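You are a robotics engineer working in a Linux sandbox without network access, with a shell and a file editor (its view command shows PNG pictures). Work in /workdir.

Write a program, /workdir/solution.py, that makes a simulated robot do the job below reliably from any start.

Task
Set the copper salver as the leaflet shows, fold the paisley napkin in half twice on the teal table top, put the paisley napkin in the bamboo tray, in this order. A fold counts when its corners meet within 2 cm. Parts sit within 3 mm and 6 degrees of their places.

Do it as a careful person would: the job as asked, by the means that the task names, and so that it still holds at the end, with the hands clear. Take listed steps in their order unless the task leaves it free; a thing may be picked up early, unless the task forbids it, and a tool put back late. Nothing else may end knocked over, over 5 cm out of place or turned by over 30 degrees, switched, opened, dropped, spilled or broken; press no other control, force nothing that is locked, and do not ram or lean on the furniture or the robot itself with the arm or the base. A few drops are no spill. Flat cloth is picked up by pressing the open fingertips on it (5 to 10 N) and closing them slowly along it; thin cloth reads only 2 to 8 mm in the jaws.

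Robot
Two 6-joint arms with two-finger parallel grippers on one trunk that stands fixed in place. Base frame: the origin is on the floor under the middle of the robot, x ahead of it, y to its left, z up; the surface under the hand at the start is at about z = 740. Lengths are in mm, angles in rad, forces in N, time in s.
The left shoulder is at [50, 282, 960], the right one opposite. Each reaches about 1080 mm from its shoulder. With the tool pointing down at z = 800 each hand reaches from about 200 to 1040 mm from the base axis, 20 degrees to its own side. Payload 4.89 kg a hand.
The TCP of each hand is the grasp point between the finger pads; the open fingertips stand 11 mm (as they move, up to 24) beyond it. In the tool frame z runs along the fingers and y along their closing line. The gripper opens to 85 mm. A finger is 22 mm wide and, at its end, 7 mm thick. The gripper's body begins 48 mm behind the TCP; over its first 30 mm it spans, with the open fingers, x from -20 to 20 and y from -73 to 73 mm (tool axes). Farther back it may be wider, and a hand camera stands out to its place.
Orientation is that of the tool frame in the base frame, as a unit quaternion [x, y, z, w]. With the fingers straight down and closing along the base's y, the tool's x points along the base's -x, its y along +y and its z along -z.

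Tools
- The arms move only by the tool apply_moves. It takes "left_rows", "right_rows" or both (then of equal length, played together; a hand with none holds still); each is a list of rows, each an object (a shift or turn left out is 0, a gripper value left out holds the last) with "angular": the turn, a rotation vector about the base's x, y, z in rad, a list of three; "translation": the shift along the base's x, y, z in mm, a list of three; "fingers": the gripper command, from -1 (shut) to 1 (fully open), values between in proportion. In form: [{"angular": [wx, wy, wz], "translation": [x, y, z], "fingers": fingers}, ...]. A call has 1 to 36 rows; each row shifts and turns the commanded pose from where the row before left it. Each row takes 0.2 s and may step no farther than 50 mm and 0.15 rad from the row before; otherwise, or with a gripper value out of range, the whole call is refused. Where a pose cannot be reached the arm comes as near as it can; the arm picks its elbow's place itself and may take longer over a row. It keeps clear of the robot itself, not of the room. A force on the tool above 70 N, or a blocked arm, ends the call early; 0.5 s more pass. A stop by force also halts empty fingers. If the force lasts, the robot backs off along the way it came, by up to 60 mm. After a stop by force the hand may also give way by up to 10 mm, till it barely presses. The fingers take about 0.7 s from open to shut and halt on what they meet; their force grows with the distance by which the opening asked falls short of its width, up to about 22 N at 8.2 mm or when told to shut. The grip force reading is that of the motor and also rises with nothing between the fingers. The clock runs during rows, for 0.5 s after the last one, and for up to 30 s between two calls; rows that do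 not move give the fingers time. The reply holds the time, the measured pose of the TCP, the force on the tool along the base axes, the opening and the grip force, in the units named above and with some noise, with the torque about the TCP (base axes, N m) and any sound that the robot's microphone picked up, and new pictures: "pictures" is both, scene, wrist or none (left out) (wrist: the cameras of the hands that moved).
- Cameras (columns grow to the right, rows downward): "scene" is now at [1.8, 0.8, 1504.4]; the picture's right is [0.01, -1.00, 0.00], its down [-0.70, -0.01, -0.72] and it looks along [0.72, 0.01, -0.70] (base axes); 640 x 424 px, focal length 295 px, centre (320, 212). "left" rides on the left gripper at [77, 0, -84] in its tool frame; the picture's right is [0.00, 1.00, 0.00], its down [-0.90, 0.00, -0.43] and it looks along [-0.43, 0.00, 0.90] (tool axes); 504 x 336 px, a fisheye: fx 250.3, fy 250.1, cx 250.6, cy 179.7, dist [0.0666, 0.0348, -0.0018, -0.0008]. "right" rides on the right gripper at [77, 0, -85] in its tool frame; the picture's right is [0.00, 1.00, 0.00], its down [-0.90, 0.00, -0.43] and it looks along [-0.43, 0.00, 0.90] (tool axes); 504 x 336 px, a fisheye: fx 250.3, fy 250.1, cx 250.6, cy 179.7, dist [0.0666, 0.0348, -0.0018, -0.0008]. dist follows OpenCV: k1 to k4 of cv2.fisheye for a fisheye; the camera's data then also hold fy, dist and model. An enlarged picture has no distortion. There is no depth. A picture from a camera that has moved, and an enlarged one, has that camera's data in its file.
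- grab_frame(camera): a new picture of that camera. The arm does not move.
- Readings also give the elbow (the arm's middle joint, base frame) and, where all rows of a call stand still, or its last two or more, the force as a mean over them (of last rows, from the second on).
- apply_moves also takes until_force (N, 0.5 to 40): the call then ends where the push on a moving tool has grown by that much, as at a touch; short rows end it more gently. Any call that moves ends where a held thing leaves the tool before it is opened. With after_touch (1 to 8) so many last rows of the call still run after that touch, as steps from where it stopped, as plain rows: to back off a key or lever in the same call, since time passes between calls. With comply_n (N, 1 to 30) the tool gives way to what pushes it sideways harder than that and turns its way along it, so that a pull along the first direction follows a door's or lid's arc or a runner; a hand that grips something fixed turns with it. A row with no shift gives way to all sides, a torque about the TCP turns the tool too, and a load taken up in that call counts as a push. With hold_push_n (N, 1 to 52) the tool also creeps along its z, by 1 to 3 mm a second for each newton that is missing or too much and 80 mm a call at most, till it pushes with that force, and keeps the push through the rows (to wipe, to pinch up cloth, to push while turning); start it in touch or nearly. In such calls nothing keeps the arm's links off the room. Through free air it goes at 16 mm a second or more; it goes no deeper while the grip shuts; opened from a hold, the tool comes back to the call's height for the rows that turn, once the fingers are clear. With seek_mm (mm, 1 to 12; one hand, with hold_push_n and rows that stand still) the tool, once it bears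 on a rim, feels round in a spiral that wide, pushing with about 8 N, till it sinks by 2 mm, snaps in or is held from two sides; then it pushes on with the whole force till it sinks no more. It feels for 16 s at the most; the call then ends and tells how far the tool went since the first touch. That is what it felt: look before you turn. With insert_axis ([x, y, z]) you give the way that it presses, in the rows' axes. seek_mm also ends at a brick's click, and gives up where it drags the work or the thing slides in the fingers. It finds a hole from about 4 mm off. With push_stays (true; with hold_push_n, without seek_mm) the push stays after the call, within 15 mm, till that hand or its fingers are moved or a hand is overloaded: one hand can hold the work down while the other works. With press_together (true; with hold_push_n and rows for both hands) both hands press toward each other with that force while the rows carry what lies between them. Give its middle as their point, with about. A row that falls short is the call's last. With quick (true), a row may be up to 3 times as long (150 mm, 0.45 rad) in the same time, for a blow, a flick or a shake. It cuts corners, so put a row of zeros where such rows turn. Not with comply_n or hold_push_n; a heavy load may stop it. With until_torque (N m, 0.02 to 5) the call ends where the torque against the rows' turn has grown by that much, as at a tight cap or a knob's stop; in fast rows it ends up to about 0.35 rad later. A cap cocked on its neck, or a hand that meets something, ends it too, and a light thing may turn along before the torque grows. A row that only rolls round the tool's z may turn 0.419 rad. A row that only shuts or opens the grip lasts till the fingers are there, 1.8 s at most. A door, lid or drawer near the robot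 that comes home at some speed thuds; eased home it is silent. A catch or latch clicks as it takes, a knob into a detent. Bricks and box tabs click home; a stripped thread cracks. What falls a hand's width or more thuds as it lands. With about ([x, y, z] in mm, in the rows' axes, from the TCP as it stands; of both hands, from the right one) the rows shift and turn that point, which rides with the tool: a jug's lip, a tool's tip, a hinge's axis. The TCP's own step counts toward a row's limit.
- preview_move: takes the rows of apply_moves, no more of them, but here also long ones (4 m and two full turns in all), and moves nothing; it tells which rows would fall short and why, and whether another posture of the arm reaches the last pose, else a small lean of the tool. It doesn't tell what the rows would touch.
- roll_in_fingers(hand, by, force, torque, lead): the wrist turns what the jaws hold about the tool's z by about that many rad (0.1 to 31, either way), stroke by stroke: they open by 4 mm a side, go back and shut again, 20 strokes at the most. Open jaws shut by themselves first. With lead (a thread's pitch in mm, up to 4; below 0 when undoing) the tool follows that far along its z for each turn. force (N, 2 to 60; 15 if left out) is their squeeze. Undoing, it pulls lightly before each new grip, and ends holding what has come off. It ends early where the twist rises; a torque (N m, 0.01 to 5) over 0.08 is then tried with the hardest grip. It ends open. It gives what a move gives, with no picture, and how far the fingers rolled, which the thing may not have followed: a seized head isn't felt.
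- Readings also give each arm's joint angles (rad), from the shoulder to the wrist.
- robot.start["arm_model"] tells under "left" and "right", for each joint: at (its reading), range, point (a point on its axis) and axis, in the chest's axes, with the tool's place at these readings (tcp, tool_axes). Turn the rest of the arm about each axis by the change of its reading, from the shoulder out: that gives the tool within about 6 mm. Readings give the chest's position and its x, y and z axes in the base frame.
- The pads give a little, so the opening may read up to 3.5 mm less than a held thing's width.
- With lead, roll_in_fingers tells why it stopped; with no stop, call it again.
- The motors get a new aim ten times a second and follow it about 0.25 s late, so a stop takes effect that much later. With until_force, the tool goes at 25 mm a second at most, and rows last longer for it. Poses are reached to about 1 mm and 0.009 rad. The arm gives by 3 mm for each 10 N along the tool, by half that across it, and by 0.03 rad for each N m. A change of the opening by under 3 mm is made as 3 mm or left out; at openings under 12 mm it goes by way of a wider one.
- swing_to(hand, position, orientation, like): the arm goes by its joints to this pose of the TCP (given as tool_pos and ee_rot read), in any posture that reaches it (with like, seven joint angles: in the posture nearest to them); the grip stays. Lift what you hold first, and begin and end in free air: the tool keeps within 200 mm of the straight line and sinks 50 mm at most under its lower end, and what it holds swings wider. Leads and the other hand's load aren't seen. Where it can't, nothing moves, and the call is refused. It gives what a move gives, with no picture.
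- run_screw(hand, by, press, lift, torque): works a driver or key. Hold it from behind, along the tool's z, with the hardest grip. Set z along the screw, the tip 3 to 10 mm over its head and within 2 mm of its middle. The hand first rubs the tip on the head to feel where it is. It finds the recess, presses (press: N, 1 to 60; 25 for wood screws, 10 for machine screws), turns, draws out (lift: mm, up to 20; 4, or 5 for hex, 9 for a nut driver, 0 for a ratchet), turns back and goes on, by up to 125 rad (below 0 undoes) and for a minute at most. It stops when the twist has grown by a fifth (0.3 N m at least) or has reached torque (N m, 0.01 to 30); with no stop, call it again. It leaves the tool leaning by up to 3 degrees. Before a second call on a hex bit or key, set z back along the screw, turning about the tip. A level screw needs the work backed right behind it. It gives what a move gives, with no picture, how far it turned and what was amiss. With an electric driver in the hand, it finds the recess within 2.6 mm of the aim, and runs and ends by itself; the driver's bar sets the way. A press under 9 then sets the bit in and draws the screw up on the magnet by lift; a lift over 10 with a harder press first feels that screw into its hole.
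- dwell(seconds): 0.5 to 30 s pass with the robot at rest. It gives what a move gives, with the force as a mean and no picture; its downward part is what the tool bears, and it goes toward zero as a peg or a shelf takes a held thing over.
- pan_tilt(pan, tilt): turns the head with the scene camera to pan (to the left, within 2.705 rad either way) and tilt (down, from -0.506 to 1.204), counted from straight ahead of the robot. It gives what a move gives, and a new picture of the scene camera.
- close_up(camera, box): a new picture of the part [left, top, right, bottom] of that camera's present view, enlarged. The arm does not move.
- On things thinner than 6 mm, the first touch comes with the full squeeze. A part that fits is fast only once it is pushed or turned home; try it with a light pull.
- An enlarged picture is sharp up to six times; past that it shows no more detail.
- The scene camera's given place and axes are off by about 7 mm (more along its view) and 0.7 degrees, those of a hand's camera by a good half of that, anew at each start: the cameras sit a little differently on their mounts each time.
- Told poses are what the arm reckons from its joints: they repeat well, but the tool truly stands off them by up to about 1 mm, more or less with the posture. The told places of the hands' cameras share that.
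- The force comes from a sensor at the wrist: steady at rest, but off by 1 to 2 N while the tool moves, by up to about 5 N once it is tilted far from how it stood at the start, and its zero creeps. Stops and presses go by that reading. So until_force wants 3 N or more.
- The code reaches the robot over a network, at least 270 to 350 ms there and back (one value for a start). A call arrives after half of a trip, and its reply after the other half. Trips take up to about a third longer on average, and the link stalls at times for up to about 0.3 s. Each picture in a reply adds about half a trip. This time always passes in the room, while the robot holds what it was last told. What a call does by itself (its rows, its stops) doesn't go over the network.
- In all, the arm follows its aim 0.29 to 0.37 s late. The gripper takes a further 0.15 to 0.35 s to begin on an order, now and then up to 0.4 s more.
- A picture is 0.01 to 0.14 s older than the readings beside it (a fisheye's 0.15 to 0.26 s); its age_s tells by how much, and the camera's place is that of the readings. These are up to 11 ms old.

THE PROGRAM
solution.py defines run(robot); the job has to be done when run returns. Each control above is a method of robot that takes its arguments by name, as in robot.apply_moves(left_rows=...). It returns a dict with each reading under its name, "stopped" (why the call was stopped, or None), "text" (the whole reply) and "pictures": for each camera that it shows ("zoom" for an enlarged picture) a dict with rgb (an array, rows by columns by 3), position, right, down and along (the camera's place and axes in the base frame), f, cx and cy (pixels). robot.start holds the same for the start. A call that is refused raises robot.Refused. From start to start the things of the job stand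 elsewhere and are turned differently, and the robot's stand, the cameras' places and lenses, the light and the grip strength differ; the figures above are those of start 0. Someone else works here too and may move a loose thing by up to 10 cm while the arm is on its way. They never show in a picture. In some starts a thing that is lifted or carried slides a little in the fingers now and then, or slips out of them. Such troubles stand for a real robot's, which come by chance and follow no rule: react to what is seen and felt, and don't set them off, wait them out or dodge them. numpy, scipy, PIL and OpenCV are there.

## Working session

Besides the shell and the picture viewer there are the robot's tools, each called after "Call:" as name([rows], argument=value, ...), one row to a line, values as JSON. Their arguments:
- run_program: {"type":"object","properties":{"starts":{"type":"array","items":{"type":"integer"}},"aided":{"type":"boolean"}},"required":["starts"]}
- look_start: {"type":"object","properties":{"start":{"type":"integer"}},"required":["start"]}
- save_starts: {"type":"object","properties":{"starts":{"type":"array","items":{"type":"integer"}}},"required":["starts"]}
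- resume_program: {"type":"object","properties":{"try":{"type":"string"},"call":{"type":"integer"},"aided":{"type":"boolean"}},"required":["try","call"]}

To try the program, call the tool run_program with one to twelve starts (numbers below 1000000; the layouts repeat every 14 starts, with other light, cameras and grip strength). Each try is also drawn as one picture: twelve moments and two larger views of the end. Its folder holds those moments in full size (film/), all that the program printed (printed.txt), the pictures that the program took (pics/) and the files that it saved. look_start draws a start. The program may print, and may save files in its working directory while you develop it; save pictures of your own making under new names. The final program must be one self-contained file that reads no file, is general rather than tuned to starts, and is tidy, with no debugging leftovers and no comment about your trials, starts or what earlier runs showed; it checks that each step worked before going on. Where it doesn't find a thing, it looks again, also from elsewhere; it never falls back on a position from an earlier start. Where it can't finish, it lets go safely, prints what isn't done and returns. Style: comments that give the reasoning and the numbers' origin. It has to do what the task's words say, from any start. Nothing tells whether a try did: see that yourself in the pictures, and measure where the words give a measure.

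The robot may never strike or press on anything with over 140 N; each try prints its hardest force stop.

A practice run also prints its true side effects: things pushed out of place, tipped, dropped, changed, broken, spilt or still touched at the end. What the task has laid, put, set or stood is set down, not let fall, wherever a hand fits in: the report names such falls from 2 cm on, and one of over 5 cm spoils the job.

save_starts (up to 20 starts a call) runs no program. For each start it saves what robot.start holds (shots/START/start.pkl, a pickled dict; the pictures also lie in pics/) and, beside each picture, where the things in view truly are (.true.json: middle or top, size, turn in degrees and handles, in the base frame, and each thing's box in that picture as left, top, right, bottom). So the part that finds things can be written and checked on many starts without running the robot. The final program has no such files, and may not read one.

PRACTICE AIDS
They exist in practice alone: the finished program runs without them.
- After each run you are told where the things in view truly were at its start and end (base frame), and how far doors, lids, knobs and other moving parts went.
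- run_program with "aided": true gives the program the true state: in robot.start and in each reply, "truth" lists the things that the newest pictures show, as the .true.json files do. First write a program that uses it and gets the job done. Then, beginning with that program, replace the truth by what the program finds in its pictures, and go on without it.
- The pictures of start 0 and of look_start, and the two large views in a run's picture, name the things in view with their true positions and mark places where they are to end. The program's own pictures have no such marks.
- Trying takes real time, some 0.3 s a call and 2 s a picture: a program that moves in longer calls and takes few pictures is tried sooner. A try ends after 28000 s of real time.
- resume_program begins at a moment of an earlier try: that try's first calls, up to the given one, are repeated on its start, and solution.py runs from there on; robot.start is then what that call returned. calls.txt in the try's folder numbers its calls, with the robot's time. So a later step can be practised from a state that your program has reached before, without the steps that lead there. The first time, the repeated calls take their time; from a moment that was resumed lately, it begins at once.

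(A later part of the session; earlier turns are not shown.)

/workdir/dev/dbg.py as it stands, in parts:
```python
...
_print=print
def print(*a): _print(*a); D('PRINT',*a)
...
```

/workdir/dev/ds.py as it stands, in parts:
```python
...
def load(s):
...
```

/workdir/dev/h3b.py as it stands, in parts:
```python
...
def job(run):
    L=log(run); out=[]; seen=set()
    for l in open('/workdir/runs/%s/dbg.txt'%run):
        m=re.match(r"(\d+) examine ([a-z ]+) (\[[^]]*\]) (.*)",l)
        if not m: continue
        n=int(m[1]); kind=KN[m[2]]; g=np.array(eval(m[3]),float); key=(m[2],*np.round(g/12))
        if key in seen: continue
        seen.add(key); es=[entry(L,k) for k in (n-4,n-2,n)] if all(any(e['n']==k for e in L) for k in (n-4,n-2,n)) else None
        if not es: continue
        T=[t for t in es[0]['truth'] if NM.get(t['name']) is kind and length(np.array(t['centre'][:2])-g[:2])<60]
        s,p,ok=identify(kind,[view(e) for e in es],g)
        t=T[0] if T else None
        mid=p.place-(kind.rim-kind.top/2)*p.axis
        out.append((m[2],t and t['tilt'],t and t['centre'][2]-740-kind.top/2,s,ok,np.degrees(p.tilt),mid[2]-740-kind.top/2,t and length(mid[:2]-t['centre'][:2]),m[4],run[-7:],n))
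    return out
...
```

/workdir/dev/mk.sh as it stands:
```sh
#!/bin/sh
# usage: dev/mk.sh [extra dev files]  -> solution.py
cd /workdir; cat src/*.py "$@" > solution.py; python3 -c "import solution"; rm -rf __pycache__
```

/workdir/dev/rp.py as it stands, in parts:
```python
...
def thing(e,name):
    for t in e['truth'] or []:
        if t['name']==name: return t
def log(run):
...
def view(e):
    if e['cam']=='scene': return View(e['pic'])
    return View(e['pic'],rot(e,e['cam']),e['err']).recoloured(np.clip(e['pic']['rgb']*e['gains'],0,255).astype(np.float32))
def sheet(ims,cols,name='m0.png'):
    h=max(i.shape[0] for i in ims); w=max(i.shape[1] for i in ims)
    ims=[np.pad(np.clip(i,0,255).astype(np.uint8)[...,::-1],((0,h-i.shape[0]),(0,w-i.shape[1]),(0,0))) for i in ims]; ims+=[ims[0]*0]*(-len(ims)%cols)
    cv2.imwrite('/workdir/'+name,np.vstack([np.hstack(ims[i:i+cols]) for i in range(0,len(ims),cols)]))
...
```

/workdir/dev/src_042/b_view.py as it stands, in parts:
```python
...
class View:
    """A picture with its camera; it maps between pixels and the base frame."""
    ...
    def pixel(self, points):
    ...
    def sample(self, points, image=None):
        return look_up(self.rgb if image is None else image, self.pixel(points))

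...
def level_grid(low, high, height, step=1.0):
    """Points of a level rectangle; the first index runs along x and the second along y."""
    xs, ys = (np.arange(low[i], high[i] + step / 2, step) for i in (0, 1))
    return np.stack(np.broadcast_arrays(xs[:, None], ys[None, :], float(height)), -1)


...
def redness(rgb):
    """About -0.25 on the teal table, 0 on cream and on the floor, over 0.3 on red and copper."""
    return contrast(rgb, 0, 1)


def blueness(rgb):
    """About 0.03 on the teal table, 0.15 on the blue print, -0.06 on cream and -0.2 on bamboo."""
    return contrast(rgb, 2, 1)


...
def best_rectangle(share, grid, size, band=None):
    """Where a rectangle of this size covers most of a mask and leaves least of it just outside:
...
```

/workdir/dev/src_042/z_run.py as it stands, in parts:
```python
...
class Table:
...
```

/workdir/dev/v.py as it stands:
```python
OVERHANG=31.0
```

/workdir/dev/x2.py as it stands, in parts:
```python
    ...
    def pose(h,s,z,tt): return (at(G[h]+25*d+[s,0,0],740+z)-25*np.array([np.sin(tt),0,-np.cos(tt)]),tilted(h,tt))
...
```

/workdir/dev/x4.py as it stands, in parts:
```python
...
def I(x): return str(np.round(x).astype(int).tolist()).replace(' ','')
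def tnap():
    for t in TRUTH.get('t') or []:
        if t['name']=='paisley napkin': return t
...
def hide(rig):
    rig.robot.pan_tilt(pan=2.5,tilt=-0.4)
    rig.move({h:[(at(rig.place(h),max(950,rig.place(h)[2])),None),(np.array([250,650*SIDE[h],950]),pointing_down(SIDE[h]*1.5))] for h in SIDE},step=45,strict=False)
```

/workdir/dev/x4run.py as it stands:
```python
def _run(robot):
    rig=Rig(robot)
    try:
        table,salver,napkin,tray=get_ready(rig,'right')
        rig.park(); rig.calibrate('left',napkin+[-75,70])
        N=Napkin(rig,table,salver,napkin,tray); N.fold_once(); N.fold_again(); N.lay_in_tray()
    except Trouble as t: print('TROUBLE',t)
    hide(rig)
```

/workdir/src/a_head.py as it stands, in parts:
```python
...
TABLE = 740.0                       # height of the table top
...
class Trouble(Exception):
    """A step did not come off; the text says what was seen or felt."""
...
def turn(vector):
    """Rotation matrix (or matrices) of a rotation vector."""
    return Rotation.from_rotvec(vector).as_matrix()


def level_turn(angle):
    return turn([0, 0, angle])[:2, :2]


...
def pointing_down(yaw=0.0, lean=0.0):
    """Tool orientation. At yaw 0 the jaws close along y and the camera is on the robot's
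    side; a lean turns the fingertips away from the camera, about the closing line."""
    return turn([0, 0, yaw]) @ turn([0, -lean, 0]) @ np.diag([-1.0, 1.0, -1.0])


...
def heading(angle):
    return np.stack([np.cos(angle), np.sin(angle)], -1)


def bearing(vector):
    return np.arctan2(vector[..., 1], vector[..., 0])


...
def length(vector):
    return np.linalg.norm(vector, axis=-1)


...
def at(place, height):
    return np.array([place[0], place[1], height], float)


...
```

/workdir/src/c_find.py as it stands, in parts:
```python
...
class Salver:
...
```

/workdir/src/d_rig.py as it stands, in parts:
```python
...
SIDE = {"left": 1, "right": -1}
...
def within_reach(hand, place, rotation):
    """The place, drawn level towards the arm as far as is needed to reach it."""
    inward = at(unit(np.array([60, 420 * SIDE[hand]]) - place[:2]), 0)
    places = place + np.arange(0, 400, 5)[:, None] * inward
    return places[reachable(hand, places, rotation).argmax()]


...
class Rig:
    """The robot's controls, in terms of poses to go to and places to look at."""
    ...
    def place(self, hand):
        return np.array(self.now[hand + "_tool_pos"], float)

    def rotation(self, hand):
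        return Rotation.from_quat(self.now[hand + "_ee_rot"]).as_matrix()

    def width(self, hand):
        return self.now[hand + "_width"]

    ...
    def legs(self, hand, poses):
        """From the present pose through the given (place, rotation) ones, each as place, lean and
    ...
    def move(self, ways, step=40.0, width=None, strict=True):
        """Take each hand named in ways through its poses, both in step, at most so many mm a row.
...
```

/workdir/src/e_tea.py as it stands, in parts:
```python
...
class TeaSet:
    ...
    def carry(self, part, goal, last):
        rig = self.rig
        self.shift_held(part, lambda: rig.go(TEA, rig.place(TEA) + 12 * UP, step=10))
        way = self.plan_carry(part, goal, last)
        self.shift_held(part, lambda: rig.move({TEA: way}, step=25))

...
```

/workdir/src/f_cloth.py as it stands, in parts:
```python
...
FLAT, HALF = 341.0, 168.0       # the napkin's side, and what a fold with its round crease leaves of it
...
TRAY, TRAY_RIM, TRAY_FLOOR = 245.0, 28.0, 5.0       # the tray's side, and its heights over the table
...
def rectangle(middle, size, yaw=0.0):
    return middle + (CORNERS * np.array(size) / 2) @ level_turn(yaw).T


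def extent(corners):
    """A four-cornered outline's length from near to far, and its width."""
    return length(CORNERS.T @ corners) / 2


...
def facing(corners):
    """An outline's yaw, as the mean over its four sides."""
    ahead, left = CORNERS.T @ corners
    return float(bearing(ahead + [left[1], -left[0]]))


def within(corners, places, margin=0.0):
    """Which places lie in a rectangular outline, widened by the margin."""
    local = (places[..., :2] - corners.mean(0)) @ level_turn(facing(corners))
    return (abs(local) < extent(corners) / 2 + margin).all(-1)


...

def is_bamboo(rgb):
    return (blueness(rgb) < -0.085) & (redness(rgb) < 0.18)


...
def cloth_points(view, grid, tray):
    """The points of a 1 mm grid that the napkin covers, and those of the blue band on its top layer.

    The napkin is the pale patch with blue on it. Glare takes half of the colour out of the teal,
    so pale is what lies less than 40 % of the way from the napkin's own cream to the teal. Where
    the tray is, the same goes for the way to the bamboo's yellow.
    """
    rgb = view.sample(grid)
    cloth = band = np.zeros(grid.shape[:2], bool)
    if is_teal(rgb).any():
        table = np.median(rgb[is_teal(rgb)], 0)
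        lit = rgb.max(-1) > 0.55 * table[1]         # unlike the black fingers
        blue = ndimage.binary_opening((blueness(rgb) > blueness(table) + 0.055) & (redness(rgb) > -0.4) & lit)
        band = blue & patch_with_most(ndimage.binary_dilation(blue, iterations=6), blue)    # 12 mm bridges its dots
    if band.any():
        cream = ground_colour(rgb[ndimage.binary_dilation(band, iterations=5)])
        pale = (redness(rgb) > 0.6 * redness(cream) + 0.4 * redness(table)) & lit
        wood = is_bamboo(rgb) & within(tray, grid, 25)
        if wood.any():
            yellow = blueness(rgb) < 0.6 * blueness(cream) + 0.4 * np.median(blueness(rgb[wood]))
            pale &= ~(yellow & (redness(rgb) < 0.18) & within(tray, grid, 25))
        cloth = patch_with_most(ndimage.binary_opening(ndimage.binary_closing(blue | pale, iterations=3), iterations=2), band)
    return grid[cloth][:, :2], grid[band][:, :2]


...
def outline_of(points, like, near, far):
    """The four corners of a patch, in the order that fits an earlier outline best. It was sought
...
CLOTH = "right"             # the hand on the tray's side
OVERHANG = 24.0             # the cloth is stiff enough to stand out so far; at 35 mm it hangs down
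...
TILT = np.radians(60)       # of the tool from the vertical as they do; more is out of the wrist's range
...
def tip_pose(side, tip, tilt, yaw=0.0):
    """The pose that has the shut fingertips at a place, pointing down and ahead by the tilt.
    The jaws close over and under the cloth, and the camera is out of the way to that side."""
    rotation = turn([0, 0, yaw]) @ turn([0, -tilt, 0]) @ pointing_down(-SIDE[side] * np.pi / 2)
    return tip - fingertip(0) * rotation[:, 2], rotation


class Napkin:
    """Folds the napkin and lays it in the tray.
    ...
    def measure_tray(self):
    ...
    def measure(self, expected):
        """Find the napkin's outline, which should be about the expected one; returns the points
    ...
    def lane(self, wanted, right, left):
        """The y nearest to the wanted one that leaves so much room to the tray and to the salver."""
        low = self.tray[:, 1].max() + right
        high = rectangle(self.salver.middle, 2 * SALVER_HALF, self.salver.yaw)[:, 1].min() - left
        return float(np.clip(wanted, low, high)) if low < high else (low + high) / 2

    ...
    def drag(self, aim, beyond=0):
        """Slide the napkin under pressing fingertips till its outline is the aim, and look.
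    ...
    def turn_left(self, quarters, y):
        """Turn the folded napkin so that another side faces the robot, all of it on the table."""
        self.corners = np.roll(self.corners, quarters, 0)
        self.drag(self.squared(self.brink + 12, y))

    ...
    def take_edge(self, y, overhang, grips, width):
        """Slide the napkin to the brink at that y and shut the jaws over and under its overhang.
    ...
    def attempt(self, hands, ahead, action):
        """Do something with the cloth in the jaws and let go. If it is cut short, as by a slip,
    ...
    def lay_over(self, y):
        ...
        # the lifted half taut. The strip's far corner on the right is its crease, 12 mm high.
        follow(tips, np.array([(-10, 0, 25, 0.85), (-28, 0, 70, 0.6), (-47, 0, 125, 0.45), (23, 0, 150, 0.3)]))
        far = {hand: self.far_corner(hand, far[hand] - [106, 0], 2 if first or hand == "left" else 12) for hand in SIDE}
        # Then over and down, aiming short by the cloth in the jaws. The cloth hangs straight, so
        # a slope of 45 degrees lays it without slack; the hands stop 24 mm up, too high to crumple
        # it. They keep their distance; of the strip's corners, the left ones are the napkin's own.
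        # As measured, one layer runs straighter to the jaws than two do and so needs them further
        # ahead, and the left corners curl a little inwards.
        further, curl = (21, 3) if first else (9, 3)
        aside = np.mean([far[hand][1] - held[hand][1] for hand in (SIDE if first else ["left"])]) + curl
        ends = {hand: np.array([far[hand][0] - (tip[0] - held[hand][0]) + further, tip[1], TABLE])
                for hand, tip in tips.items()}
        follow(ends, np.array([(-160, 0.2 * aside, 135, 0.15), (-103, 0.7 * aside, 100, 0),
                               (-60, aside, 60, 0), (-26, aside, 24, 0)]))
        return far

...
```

Call:
resume_program(try="042_start88", call=271, aided=true)

```text
start 88: the program ran to its end; ended at 639 s after 31 calls; force stops 0; side effects: none; picture: runs/046_start88/film.png
truly, at the start (base frame, mm): glass holder middle [809.0, 417.0, 760.0], turned -174.0 degrees; guest glass middle [634.0, 338.0, 780.0], turned -35.0 degrees; glass holder middle [749.0, 235.0, 760.0], turned 101.0 degrees; guest glass middle [668.0, 218.0, 780.0], turned -112.0 degrees; sugar pot middle [744.0, 107.0, 760.0], turned 123.0 degrees; sugar pot lid middle [642.0, 70.0, 755.0], turned -75.0 degrees; paisley napkin middle [855.0, -157.0, 740.0], its own corners [[676.0, 18.0, 741.0], [684.0, -325.0, 741.0], [1025.0, -325.0, 741.0], [1018.0, 19.0, 741.0]], 100% lying open; teal table top top [963.0, -150.0, 740.0], turned -90.0 degrees; guest basket top [893.0, -513.0, 745.0], turned -103.0 degrees; copper salver middle [878.0, 180.0, 746.0], turned -90.0 degrees; bamboo tray middle [893.0, -513.0, 754.0], turned -103.0 degrees
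truly, at the end (base frame, mm): paisley napkin middle [891.0, -513.0, 750.0], its own corners [[948.0, -619.0, 746.0], [958.0, -608.0, 746.0], [925.0, -599.0, 746.0], [953.0, -597.0, 749.0]], 26% lying open; teal table top top [963.0, -150.0, 740.0], turned -90.0 degrees; guest basket top [893.0, -513.0, 745.0], turned -103.0 degrees
take_edge move w 75.2 in tool [[-82,7,8],[-87,16,20],[-85,7,20],[-79,16,18]] MAX 16
take_edge move w 75.2 in tool [[-81,-14,-26],[-86,-5,-14],[-84,-14,-14],[-78,-5,-16]] MAX 16
take_edge jaws w 3.8 in tool [[-79,-7,-34],[-84,-7,-17],[-80,-11,-22],[-75,-4,-20]] MAX 17
carry move w 3.1 in tool [[-74,-19,-31],[-80,-25,-10],[-49,-28,2],[-72,-12,-16]] MAX 42
let_go jaws w 15.0 in tool [[-74,-35,-22],[-81,-30,-7],[-50,-31,7],[-75,-20,-9]] MAX 37
end w 84.7 in tool [[101,-94,191],[90,-104,190],[81,-71,191],[79,-99,187]] MAX 34
```

```bash
cd /workdir && cat > dev/x7.py <<'E'

# resume test-bed: carry of the folded napkin (042_start88 call 271)
IMS=[]
def resumed(robot,err,gains):
    rig=Rig.__new__(Rig); rig.robot=robot; rig.now=robot.dwell(seconds=0.5)
    rig.error={h:np.array(err[h])*[1,1,1,1e-3,1e-3,1e-3] for h in SIDE}; rig.gains={h:np.array(gains[h]) for h in SIDE}
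    rig.mount={h:(robot.grab_frame(camera=h)['pictures'][h],rig.place(h),rig.rotation(h)) for h in SIDE}
    TRUTH['rig']=rig; TRUTH['scene']=View(robot.grab_frame(camera='scene')['pictures']['scene'])
    return rig
def tell(rig,tag):
    R=rig.rotation(CLOTH); tip=rig.place(CLOTH)+25*R[:,2]
    u,v=np.clip(TRUTH['scene'].pixel(at(tip,790)),[55,45],[585,379]).astype(int).tolist()
    im=rig.robot.close_up(camera='scene',box=[u-54,v-42,u+54,v+42])['pictures']['zoom']['rgb'][...,::-1].copy()
    im=cv2.resize(im,(360,280),interpolation=cv2.INTER_AREA); cv2.putText(im,str(len(IMS)),(4,16),0,.55,(0,0,255),2); IMS.append(im)
    t=tnap(); C=np.array(t['own_corners'])
    _print(len(IMS)-1,tag,'w %.1f'%rig.width(CLOTH),'in tool',I((C-tip)@R),'z',I(C[:,2]-740),'MAX %.0f'%max(length(a-c) for a in C for c in C))
def save(cols=4):
    ims=IMS+[IMS[0]*0]*(-len(IMS)%cols)
    cv2.imwrite('seq.png',np.vstack([np.hstack(ims[i:i+cols]) for i in range(0,len(ims),cols)]))
def _run(robot):
    rig=resumed(robot,dict(left=[-2.74,.09,2.18,-4.19,12.16,-.97],right=[3.08,2.57,-8.39,-9.23,-2.33,-.68]),dict(left=[.97,1,1.05],right=[.99,1,1]))
    N=Napkin(rig,Table(588.5,600),Salver(np.array([878.,330]),0),np.zeros(2),np.array([893.,-514]))
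    N.measure_tray()
    N.measure(np.array([[-19,-37],[-25,-209],[153,-215],[148,-38]])+[588.5,0])
    f=Rig.move
    def g(self,ways,**k):
        who=sys._getframe(1).f_code.co_name
        if who!='carry': return f(self,ways,**k)
        tell(self,'gripped')
        for i,p in enumerate(ways[CLOTH]):
            if i==2:
                a=self.legs(CLOTH,[p])
                for one in np.linspace(*a,4)[1:3]: f(self,{CLOTH:[(one[:3],turn(one[3:6])@pointing_down(one[6]))]},**k); tell(self,'mid')
            f(self,{CLOTH:[p]},**k); tell(self,'leg%d'%i)
    Rig.move=g
    y=N.corners[:,1].mean()
    try:
        N.measure(N.attempt([CLOTH], heading(facing(N.tray) - np.pi / 2), lambda: N.carry(y)))
        tell(rig,'end')
    finally: save()
    hide(rig)
E
dev/mk.sh dev/dbg.py dev/x4.py dev/x7.py dev/v.py
```

```text
(no output)
```

Call:
resume_program(try="042_start88", call=271, aided=true)

```text
start 88: the program ran to its end; ended at 649 s after 42 calls; force stops 0; side effects: none; picture: runs/047_start88/film.png
truly, at the start (base frame, mm): glass holder middle [809.0, 417.0, 760.0], turned -174.0 degrees; guest glass middle [634.0, 338.0, 780.0], turned -35.0 degrees; glass holder middle [749.0, 235.0, 760.0], turned 101.0 degrees; guest glass middle [668.0, 218.0, 780.0], turned -112.0 degrees; sugar pot middle [744.0, 107.0, 760.0], turned 123.0 degrees; sugar pot lid middle [642.0, 70.0, 755.0], turned -75.0 degrees; paisley napkin middle [855.0, -157.0, 740.0], its own corners [[676.0, 18.0, 741.0], [684.0, -325.0, 741.0], [1025.0, -325.0, 741.0], [1018.0, 19.0, 741.0]], 100% lying open; teal table top top [963.0, -150.0, 740.0], turned -90.0 degrees; guest basket top [893.0, -513.0, 745.0], turned -103.0 degrees; copper salver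 middle [878.0, 180.0, 746.0], turned -90.0 degrees; bamboo tray middle [893.0, -513.0, 754.0], turned -103.0 degrees
truly, at the end (base frame, mm): paisley napkin middle [893.0, -512.0, 751.0], its own corners [[947.0, -619.0, 746.0], [901.0, -563.0, 745.0], [888.0, -578.0, 746.0], [950.0, -598.0, 748.0]], 26% lying open; teal table top top [963.0, -150.0, 740.0], turned -90.0 degrees; guest basket top [893.0, -513.0, 745.0], turned -103.0 degrees
0 gripped w 3.8 in tool [[-80,-8,-33],[-85,-7,-17],[-81,-12,-20],[-76,-4,-20]] z [13,6,3,10] MAX 16
1 leg0 w 3.1 in tool [[-80,-14,-30],[-84,-16,-12],[-79,-20,-16],[-75,-9,-18]] z [27,14,13,23] MAX 19
2 leg1 w 3.1 in tool [[-77,-19,-33],[-35,-66,-13],[-17,-66,-7],[-77,-3,-19]] z [120,74,70,121] MAX 88
3 mid w 3.1 in tool [[-65,-34,-31],[-27,-68,-13],[-9,-66,-14],[-76,-8,-13]] z [119,83,84,119] MAX 89
4 mid w 3.1 in tool [[-68,-30,-34],[-33,-68,-11],[-20,-67,-14],[-74,-10,-14]] z [127,88,90,119] MAX 79
5 leg2 w 3.1 in tool [[-67,-30,-35],[-32,-68,-12],[-19,-67,-14],[-74,-10,-14]] z [125,86,88,117] MAX 79
6 leg3 w 3.1 in tool [[-47,-45,-20],[-52,-48,22],[-24,-56,12],[-62,-26,-7]] z [76,38,43,74] MAX 51
7 leg4 w 3.1 in tool [[-75,-15,-33],[-24,-43,38],[1,-37,26],[-75,-8,-14]] z [96,20,33,80] MAX 99
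8 leg5 w 3.1 in tool [[-73,-20,-37],[-18,-2,18],[-8,-18,17],[-67,-16,-22]] z [60,5,6,45] MAX 84
9 end w 84.7 in tool [[102,-93,191],[46,-47,192],[61,-34,191],[81,-96,189]] z [6,5,6,8] MAX 72
```

```bash
cd /workdir; cp runs/047_start88/seq.png m0.png
```

```text
(no output)
```

View /workdir/m0.png

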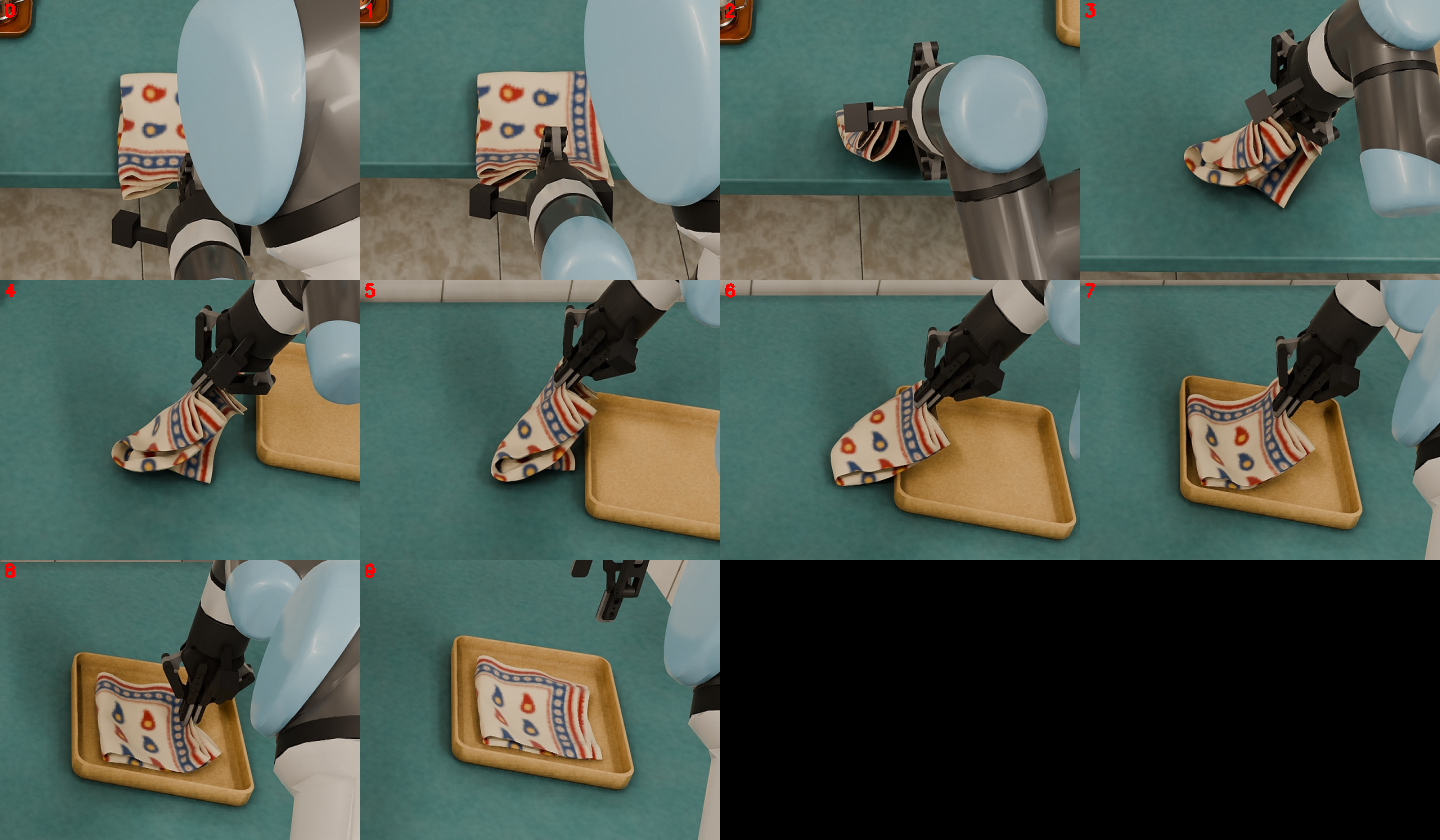

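```bash
cd /workdir; ls shots | head -20; python3 - <<'E'
import json,glob
for n in range(14):
    f=glob.glob('/workdir/shots/%d/pics/*scene*.true.json'%n)
    if not f: continue
    T=json.load(open(f[0])); T=T if isinstance(T,list) else T.get('things',T)
    g=lambda k:[t for t in T if t['name']==k][0]
    b=g('bamboo tray'); s=g('copper salver'); t=g('teal table top')
    print(n,b['centre'][:2],round((b['yaw']+45)%90-45),s['centre'][:2],t['top'][:2])
E
```

```text
0
1
10
11
12
13
2
3
4
5
6
7
8
9Traceback (most recent call last):
  File "<stdin>", line 7, in <module>
  File "<stdin>", line 6, in <lambda>
IndexError: list index out of range
```

```bash
cd /workdir && python3 - <<'E'
import json,glob
for n in range(14):
    f=glob.glob('/workdir/shots/%d/pics/*scene*.true.json'%n)
    T=json.load(open(f[0])); T=T if isinstance(T,list) else T.get('things',T)
    g=lambda k:([t for t in T if t['name']==k] or [{}])[0]
    b=g('guest basket'); s=g('copper salver'); t=g('teal table top')
    print(n,b.get('top'),b and round((b['yaw']+45)%90-45),s.get('centre'),t.get('top'))
E
```

```text
0 [866.0, -507.0, 745.0] 1 [878.0, 180.0, 746.0] [963.0, -150.0, 740.0]
1 [765.0, -528.0, 745.0] 11 [878.0, 180.0, 746.0] [963.0, -150.0, 740.0]
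2 [911.0, -446.0, 745.0] -15 [878.0, 230.0, 746.0] [963.0, -100.0, 740.0]
3 [794.0, -310.0, 745.0] -3 None [1013.0, 50.0, 740.0]
4 [893.0, -513.0, 745.0] -13 [878.0, 180.0, 746.0] [963.0, -150.0, 740.0]
5 [783.0, -419.0, 745.0] -1 [878.0, 280.0, 746.0] [963.0, -50.0, 740.0]
6 [875.0, -435.0, 745.0] 8 [878.0, 280.0, 746.0] [963.0, -50.0, 740.0]
7 [883.0, -508.0, 745.0] -3 None [1013.0, -150.0, 740.0]
8 [871.0, -462.0, 745.0] 0 [878.0, 180.0, 746.0] [963.0, -150.0, 740.0]
9 [839.0, -517.0, 745.0] -4 [878.0, 180.0, 746.0] [963.0, -150.0, 740.0]
10 [913.0, -329.0, 745.0] 11 [928.0, 380.0, 746.0] [1013.0, 50.0, 740.0]
11 [791.0, -551.0, 745.0] -10 [878.0, 180.0, 746.0] [963.0, -150.0, 740.0]
12 [831.0, -522.0, 745.0] -20 [878.0, 180.0, 746.0] [963.0, -150.0, 740.0]
13 [930.0, -466.0, 745.0] -5 None [1013.0, -50.0, 740.0]
```

```bash
cd /workdir && cat > dev/v.py <<'E'
def carry(self, y):
    tip = self.take_edge(y, OVERHANG + 3, lambda corners: {CLOTH: ("left", corners[1, 1] + 30)}, 75)[CLOTH]
    yaw = bearing(tip[:2] - self.tray.mean(0)) - np.pi / 4 + 0.05
    end = self.tray.mean(0) - level_turn(yaw) @ [HALF / 2 - 40, HALF / 2 - 30]
    marks = [(tip + [-10, 0, 25], 0.9, 0)]
    for share, bow, z, tilt, turned in ((0.1, 25, 40, 0.7, 0.25), (0.3, 30, 50, 0.6, 0.6), (0.55, 18, 55, 0.5, 0.85), (0.92, 0, 55, 0.3, 1), (1, 0, TRAY_FLOOR + 18, 0, 1)):
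        marks.append((at(tip[:2] + share * (end - tip[:2]) - bow, TABLE + z), tilt, turned * yaw))
    self.rig.move({CLOTH: [tip_pose("left", place, share * TILT, own) for place, share, own in marks]},
                  step=15, strict=False)
    return rectangle(self.tray.mean(0), extent(self.corners), yaw)
Napkin.carry=carry
E
sed -i 's/if i==2:/if i==4:/; s/np.linspace(\*a,4)\[1:3\]/np.linspace(*a,3)[1:2]/' dev/x7.py
dev/mk.sh dev/dbg.py dev/x4.py dev/x7.py dev/v.py
```

```text
(no output)
```

Call:
resume_program(try="042_start88", call=271, aided=true)

```text
start 88: the program ran to its end; ended at 647 s after 42 calls; force stops 0; side effects: none; picture: runs/048_start88/film.png
truly, at the start (base frame, mm): glass holder middle [809.0, 417.0, 760.0], turned -174.0 degrees; guest glass middle [634.0, 338.0, 780.0], turned -35.0 degrees; glass holder middle [749.0, 235.0, 760.0], turned 101.0 degrees; guest glass middle [668.0, 218.0, 780.0], turned -112.0 degrees; sugar pot middle [744.0, 107.0, 760.0], turned 123.0 degrees; sugar pot lid middle [642.0, 70.0, 755.0], turned -75.0 degrees; paisley napkin middle [855.0, -157.0, 740.0], its own corners [[676.0, 18.0, 741.0], [684.0, -325.0, 741.0], [1025.0, -325.0, 741.0], [1018.0, 19.0, 741.0]], 100% lying open; teal table top top [963.0, -150.0, 740.0], turned -90.0 degrees; guest basket top [893.0, -513.0, 745.0], turned -103.0 degrees; copper salver middle [878.0, 180.0, 746.0], turned -90.0 degrees; bamboo tray middle [893.0, -513.0, 754.0], turned -103.0 degrees
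truly, at the end (base frame, mm): paisley napkin middle [892.0, -515.0, 749.0], its own corners [[978.0, -596.0, 748.0], [982.0, -589.0, 747.0], [978.0, -592.0, 746.0], [974.0, -579.0, 749.0]], 27% lying open; teal table top top [963.0, -150.0, 740.0], turned -90.0 degrees; guest basket top [893.0, -513.0, 745.0], turned -103.0 degrees
0 gripped w 3.8 in tool [[-27,2,-25],[-30,-2,-12],[-27,-10,-15],[-22,2,-14]] z [17,7,2,12] MAX 16
1 leg0 w 3.1 in tool [[-28,0,-25],[-31,-1,-12],[-28,-7,-16],[-23,1,-14]] z [35,26,24,29] MAX 13
2 leg1 w 3.1 in tool [[-27,1,-25],[-31,-2,-12],[-29,-7,-16],[-22,1,-14]] z [60,48,48,51] MAX 14
3 leg2 w 3.1 in tool [[-26,0,-25],[-31,-1,-11],[-28,-7,-16],[-22,1,-14]] z [71,59,59,62] MAX 15
4 leg3 w 3.1 in tool [[-26,0,-24],[-32,-1,-11],[-29,-9,-15],[-21,1,-13]] z [76,64,64,67] MAX 14
5 mid w 3.1 in tool [[-26,0,-25],[-32,-2,-11],[-28,-9,-14],[-21,1,-13]] z [78,64,64,67] MAX 16
6 leg4 w 3.1 in tool [[-26,1,-25],[-32,-1,-11],[-28,-9,-15],[-22,1,-13]] z [79,65,66,68] MAX 16
7 leg5 w 3.1 in tool [[-26,0,-25],[-31,-5,-12],[-27,-11,-15],[-21,1,-13]] z [48,35,38,36] MAX 15
8 end w 84.7 in tool [[104,-160,290],[97,-164,291],[100,-160,292],[87,-156,289]] z [8,7,6,9] MAX 17
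```

```bash
cd /workdir; cp runs/048_start88/seq.png m0.png
```

```text
(no output)
```

View /workdir/m0.png

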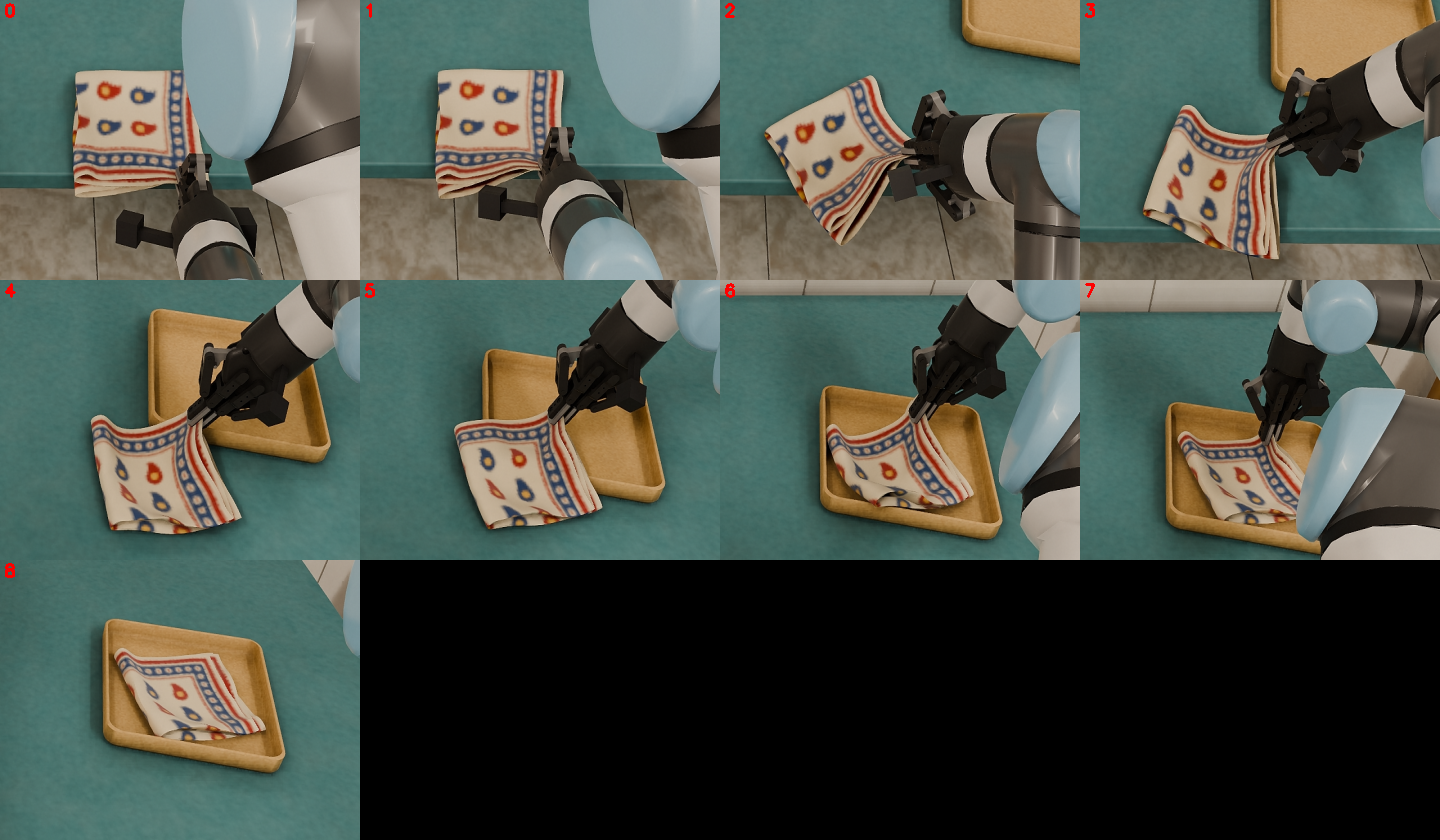

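```bash
cd /workdir && python3 - <<'E'
exec(open('/workdir/dev/rp.py').read())
L=log('048_start88')
es=[e for e in L if 'measure' in e['tag']]
ims=[view(e).sample(level_grid(np.array(c)-150,np.array(c)+150,747,0.5))[::-1,::-1] for e,c in ((es[-2],(660,-123)),(es[-1],(893,-514)))]
sheet(ims,2)
E
tail -8 runs/048_start88/dbg.txt
```

```text
tray [893,-514] err [0,-1] 1
8 seen [[-18,-37],[-24,-210],[154,-216],[149,-40]] T [[-26,-207],[-10,-211],[-16,-209],[-12,-203]] top 24
   d03 [-14,-4] d12 [6,-2] d32 [5,6] MAX 16
14 seen [[-23,-39],[-28,-209],[150,-216],[144,-39]] T [[-30,-207],[-14,-212],[-18,-209],[-16,-204]] top 23
18 scoop [3.8]
39 seen [[175,-566],[390,-595],[396,-418],[216,-360]] T [[390,-596],[394,-589],[390,-592],[386,-579]] top 29
   d03 [4,-17] d12 [4,3] d32 [-4,13] MAX 17
```

View /workdir/m0.png

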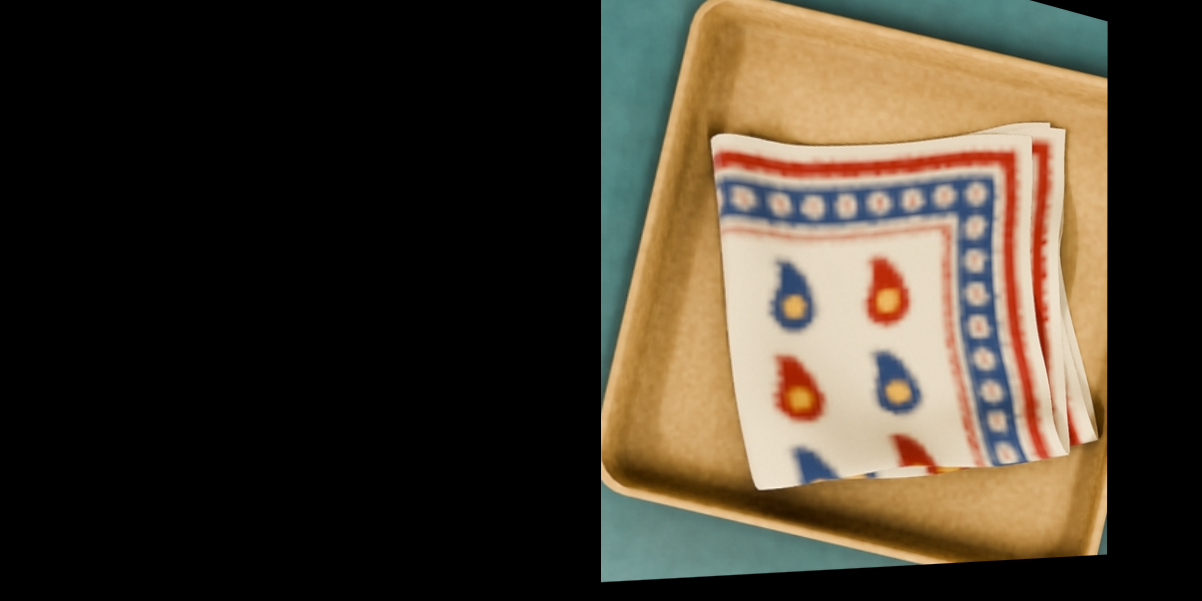

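```bash
cd /workdir && cat > dev/g7.py <<'E'
# usage: g7.py RUN.. : last napkin measurement with its mask
exec(open('/workdir/dev/rp.py').read())
import sys
ims=[]
for run in sys.argv[1:]:
    L=log(run); e=[e for e in L if e['tag'].endswith('measure')][-1]; v=view(e)
    t=thing(e,'guest basket')
    if t: c=np.array(t['top'][:2]); yaw=np.radians((t['yaw']+45)%90-45)
    else:
        e2=[e for e in L if e['tag'].endswith('measure_tray')][-1]; c=np.array(eval([l for l in open('/workdir/runs/%s/dbg.txt'%run) if l.startswith('tray')][-1].split()[1]),float)
        g=level_grid(c-300,c+300,TABLE+TRAY_RIM,3); _,c,yaw=best_rectangle(is_bamboo(view(e2).sample(g)),g,(TRAY,TRAY),25)
    g=level_grid(np.round(c)-170,np.round(c)+170,742); P,B=cloth_points(v,g,rectangle(c,(TRAY,TRAY),yaw))
    im=v.sample(g).astype(np.uint8); m=np.zeros(g.shape[:2],np.uint8); k=np.round(P-g[0,0,:2]).astype(int); m[k[:,0],k[:,1]]=1
    im[(m>0)&~ndimage.binary_erosion(m)]=(255,0,255); im=im[::-1,::-1].copy(); cv2.putText(im,run[-9:],(3,14),0,.5,(0,0,0),1); ims.append(im)
sheet(ims,min(len(ims),5))
E
python3 dev/g7.py 048_start88 047_start88 046_start88 045_start88
```

```text
(no output)
```

View /workdir/m0.png

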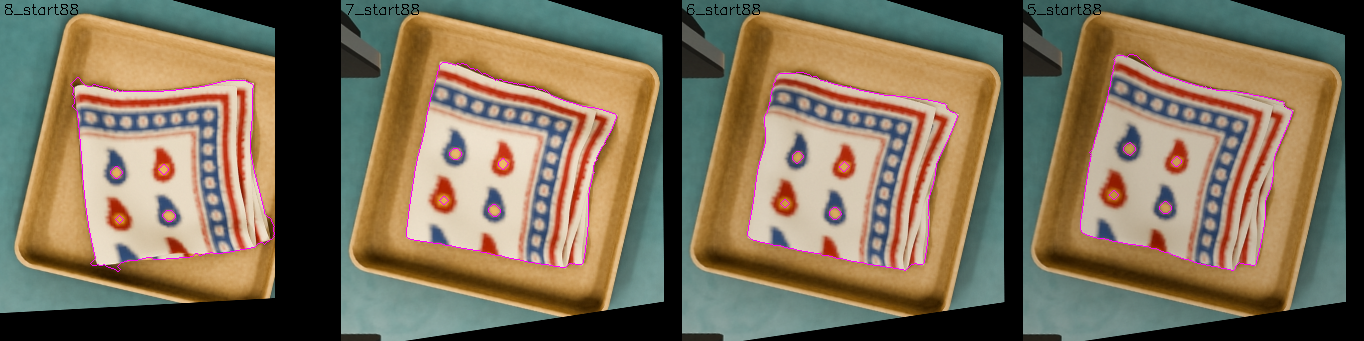

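```bash
cd /workdir && python3 - <<'E'
exec(open('/workdir/dev/rp.py').read())
L=log('048_start88')
ims=[]
for e in [e for e in L if e['tag'].endswith('measure') and e['n']>30]:
    print(e['tag']); v=view(e)
    g=level_grid((591.5,-514-330),(1188,-514+330),742); P,B=cloth_points(v,g,rectangle(np.array([893,-514.]),(TRAY,TRAY),np.radians(-12)))
    im=v.sample(g).astype(np.uint8); m=np.zeros(g.shape[:2],np.uint8); k=np.round(P-g[0,0,:2]).astype(int); m[k[:,0],k[:,1]]=1
    im[(m>0)&~ndimage.binary_erosion(m)]=(255,0,255); ims.append(im[::-1,::-1][100:500,100:560])
    print(outline_of(P,rectangle(np.array([893,-514.]),(175,170),1.5),591,1188))
sheet(ims,3)
E
```

```text
37 g/measure
[[ 753.5  -610.  ]
 [ 978.5  -595.67]
 [1070.5  -314.  ]
 [ 799.5  -351.33]]
39 g/measure
[[ 764.5 -570. ]
 [ 979.5 -595. ]
 [ 983.5 -417. ]
 [ 803.5 -361. ]]
```

View /workdir/m0.png

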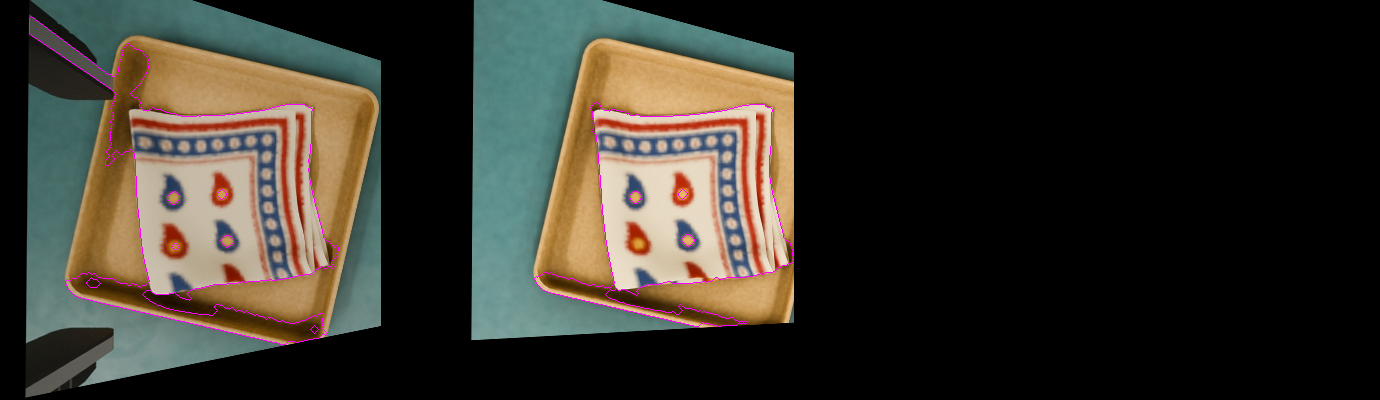

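```bash
cd /workdir && python3 - <<'E'
exec(open('/workdir/dev/rp.py').read())
ims=[]
for run in ['048_start88']+['042_start%d'%s for s in range(82,94)]+['041_start%d'%s for s in (62,65,78,79,80,81)]:
    L=log(run); e=[e for e in L if e['tag'].endswith('measure')][-1]; v=view(e)
    c=np.array(eval([l for l in open('/workdir/runs/%s/dbg.txt'%run) if l.startswith('tray')][-1].split()[1]),float)
    rgb=v.sample(level_grid(c-150,c+150,742)).reshape(-1,3); rgb=rgb[rgb.max(-1)>45]
    H=np.histogram2d(-redness(rgb),blueness(rgb),[np.linspace(-.8,.4,241),np.linspace(-.8,.4,241)])[0]
    im=np.clip(np.log1p(H)*50,0,255).astype(np.uint8)[...,None].repeat(3,-1).copy()
    im[160,:]=(60,60,160); im[:,160]=(60,60,160); im[160-36,:]=(160,60,60); cv2.line(im,(160,160),(0,0),(60,160,60)); cv2.putText(im,run[-9:],(3,234),0,.45,(255,255,0),1); ims.append(im)
sheet(ims,7)
E
```

```text
(no output)
```

View /workdir/m0.png

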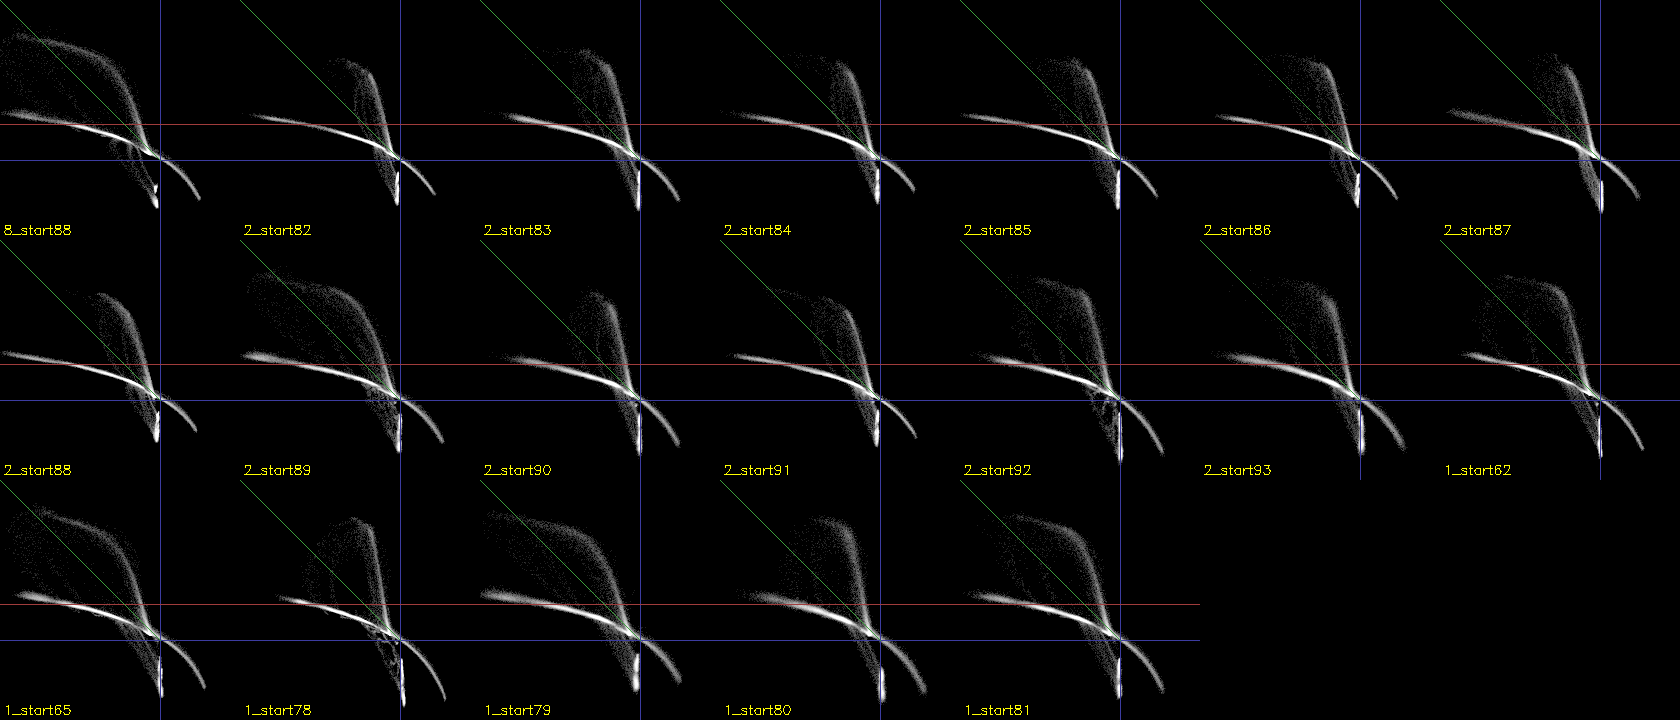

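```bash
cd /workdir && python3 - <<'E'
import re
p='/workdir/src/f_cloth.py'; s=open(p).read()
s=s.replace('''def is_bamboo(rgb):
    return (blueness(rgb) < -0.085) & (redness(rgb) < 0.18)
''','''def is_bamboo(rgb, limit=-0.085):
    """In light or shade, bamboo is more yellow than red; the napkin's red print is the reverse."""
    return blueness(rgb) < np.minimum(limit, -redness(rgb))
''')
s=s.replace('''            yellow = blueness(rgb) < 0.6 * blueness(cream) + 0.4 * np.median(blueness(rgb[wood]))
            pale &= ~(yellow & (redness(rgb) < 0.18) & within(tray, grid, 25))
''','''            limit = 0.6 * blueness(cream) + 0.4 * np.median(blueness(rgb[wood]))
            pale &= ~(is_bamboo(rgb, limit) & within(tray, grid, 25))
''')
a=s.index('    def carry(self, y):'); 
s=s[:a]+'''    def carry(self, y):
        """Draw the napkin into the tray; returns the outline that it should then have.

        It is held just by its four corners, so that they cannot part. Lifted, its layers would
        curl under, so it stays low: it swings round behind the hand and trails over the tray's
        near left corner, where its edges cross the rims lengthwise and cannot catch.
        """
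        inset = 30          # the corners may lie 12 mm apart, and half a finger is 11 mm
        tip = self.take_edge(y, OVERHANG + 3, lambda corners: {CLOTH: ("left", corners[1, 1] + inset)}, 75)[CLOTH]
        straight = bearing(tip[:2] - self.tray.mean(0))
        trailing = np.clip(facing(self.tray) + 0.75 * np.pi, straight - 0.2, straight + 0.2)
        yaw = trailing - np.pi / 4
        end = self.tray.mean(0) - level_turn(yaw) @ (HALF / 2 - np.array([40, inset]))     # the hem falls 40 mm on
        marks = [(tip + [-10, 0, 25], 0.9, 0), (tip + [5, -60, 40], 0.7, 0.25)]
        marks += [(at(end + share * length(end - tip[:2]) * heading(trailing), TABLE + z), tilt, turned)
                  for share, z, tilt, turned in ((0.55, 52, 0.5, 0.8), (0.08, 55, 0.3, 1), (0, TRAY_FLOOR + 18, 0, 1))]
        poses = [tip_pose("left", place, tilt * TILT, turned * yaw) for place, tilt, turned in marks]
        self.rig.move({CLOTH: [(within_reach(CLOTH, *pose), pose[1]) for pose in poses]}, step=15, strict=False)
        return rectangle(self.tray.mean(0), extent(self.corners), yaw)

    def lay_in_tray(self):
        self.measure_tray()
        for quarters in (2, 0, 0, 0):       # the second fold left the four corners on the far left
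            middle, yaw = self.tray.mean(0), facing(self.tray)
            if within(self.tray, self.corners.mean(0), -45):
                self.drag(rectangle(middle, extent(self.corners), yaw + np.pi / 2))
            else:
                # Its corner is to start on the tray's diagonal; turning, it sweeps 40 mm past its sides.
                y = middle[1] + (middle[0] - self.brink) * np.tan(np.pi / 4 - yaw) + 55
                y = self.lane(y, HALF / 2 + 55, HALF / 2 + 55)
                self.turn_left(quarters, y)
                self.measure(self.attempt([CLOTH], heading(yaw - np.pi / 2), lambda: self.carry(y)))
            self.measure_tray()
            if within(self.tray, self.corners, -5).all():       # the wall is 5 mm thick
                return
            print("Again: the napkin does not lie wholly in the tray")
        raise Trouble("the napkin does not lie wholly in the tray")
'''
s=s.replace("(21, 3) if first else (9, 3)","(20, 3) if first else (11, 3)")
open(p,'w').write(s)
E
python3 dev/g7.py 048_start88 042_start89 041_start65 041_start79 042_start87 042_start82 042_start90 041_start78 042_start93 041_start81;  dev/mk.sh dev/dbg.py dev/x4.py dev/x4run.py
```

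```text
(no output)
```

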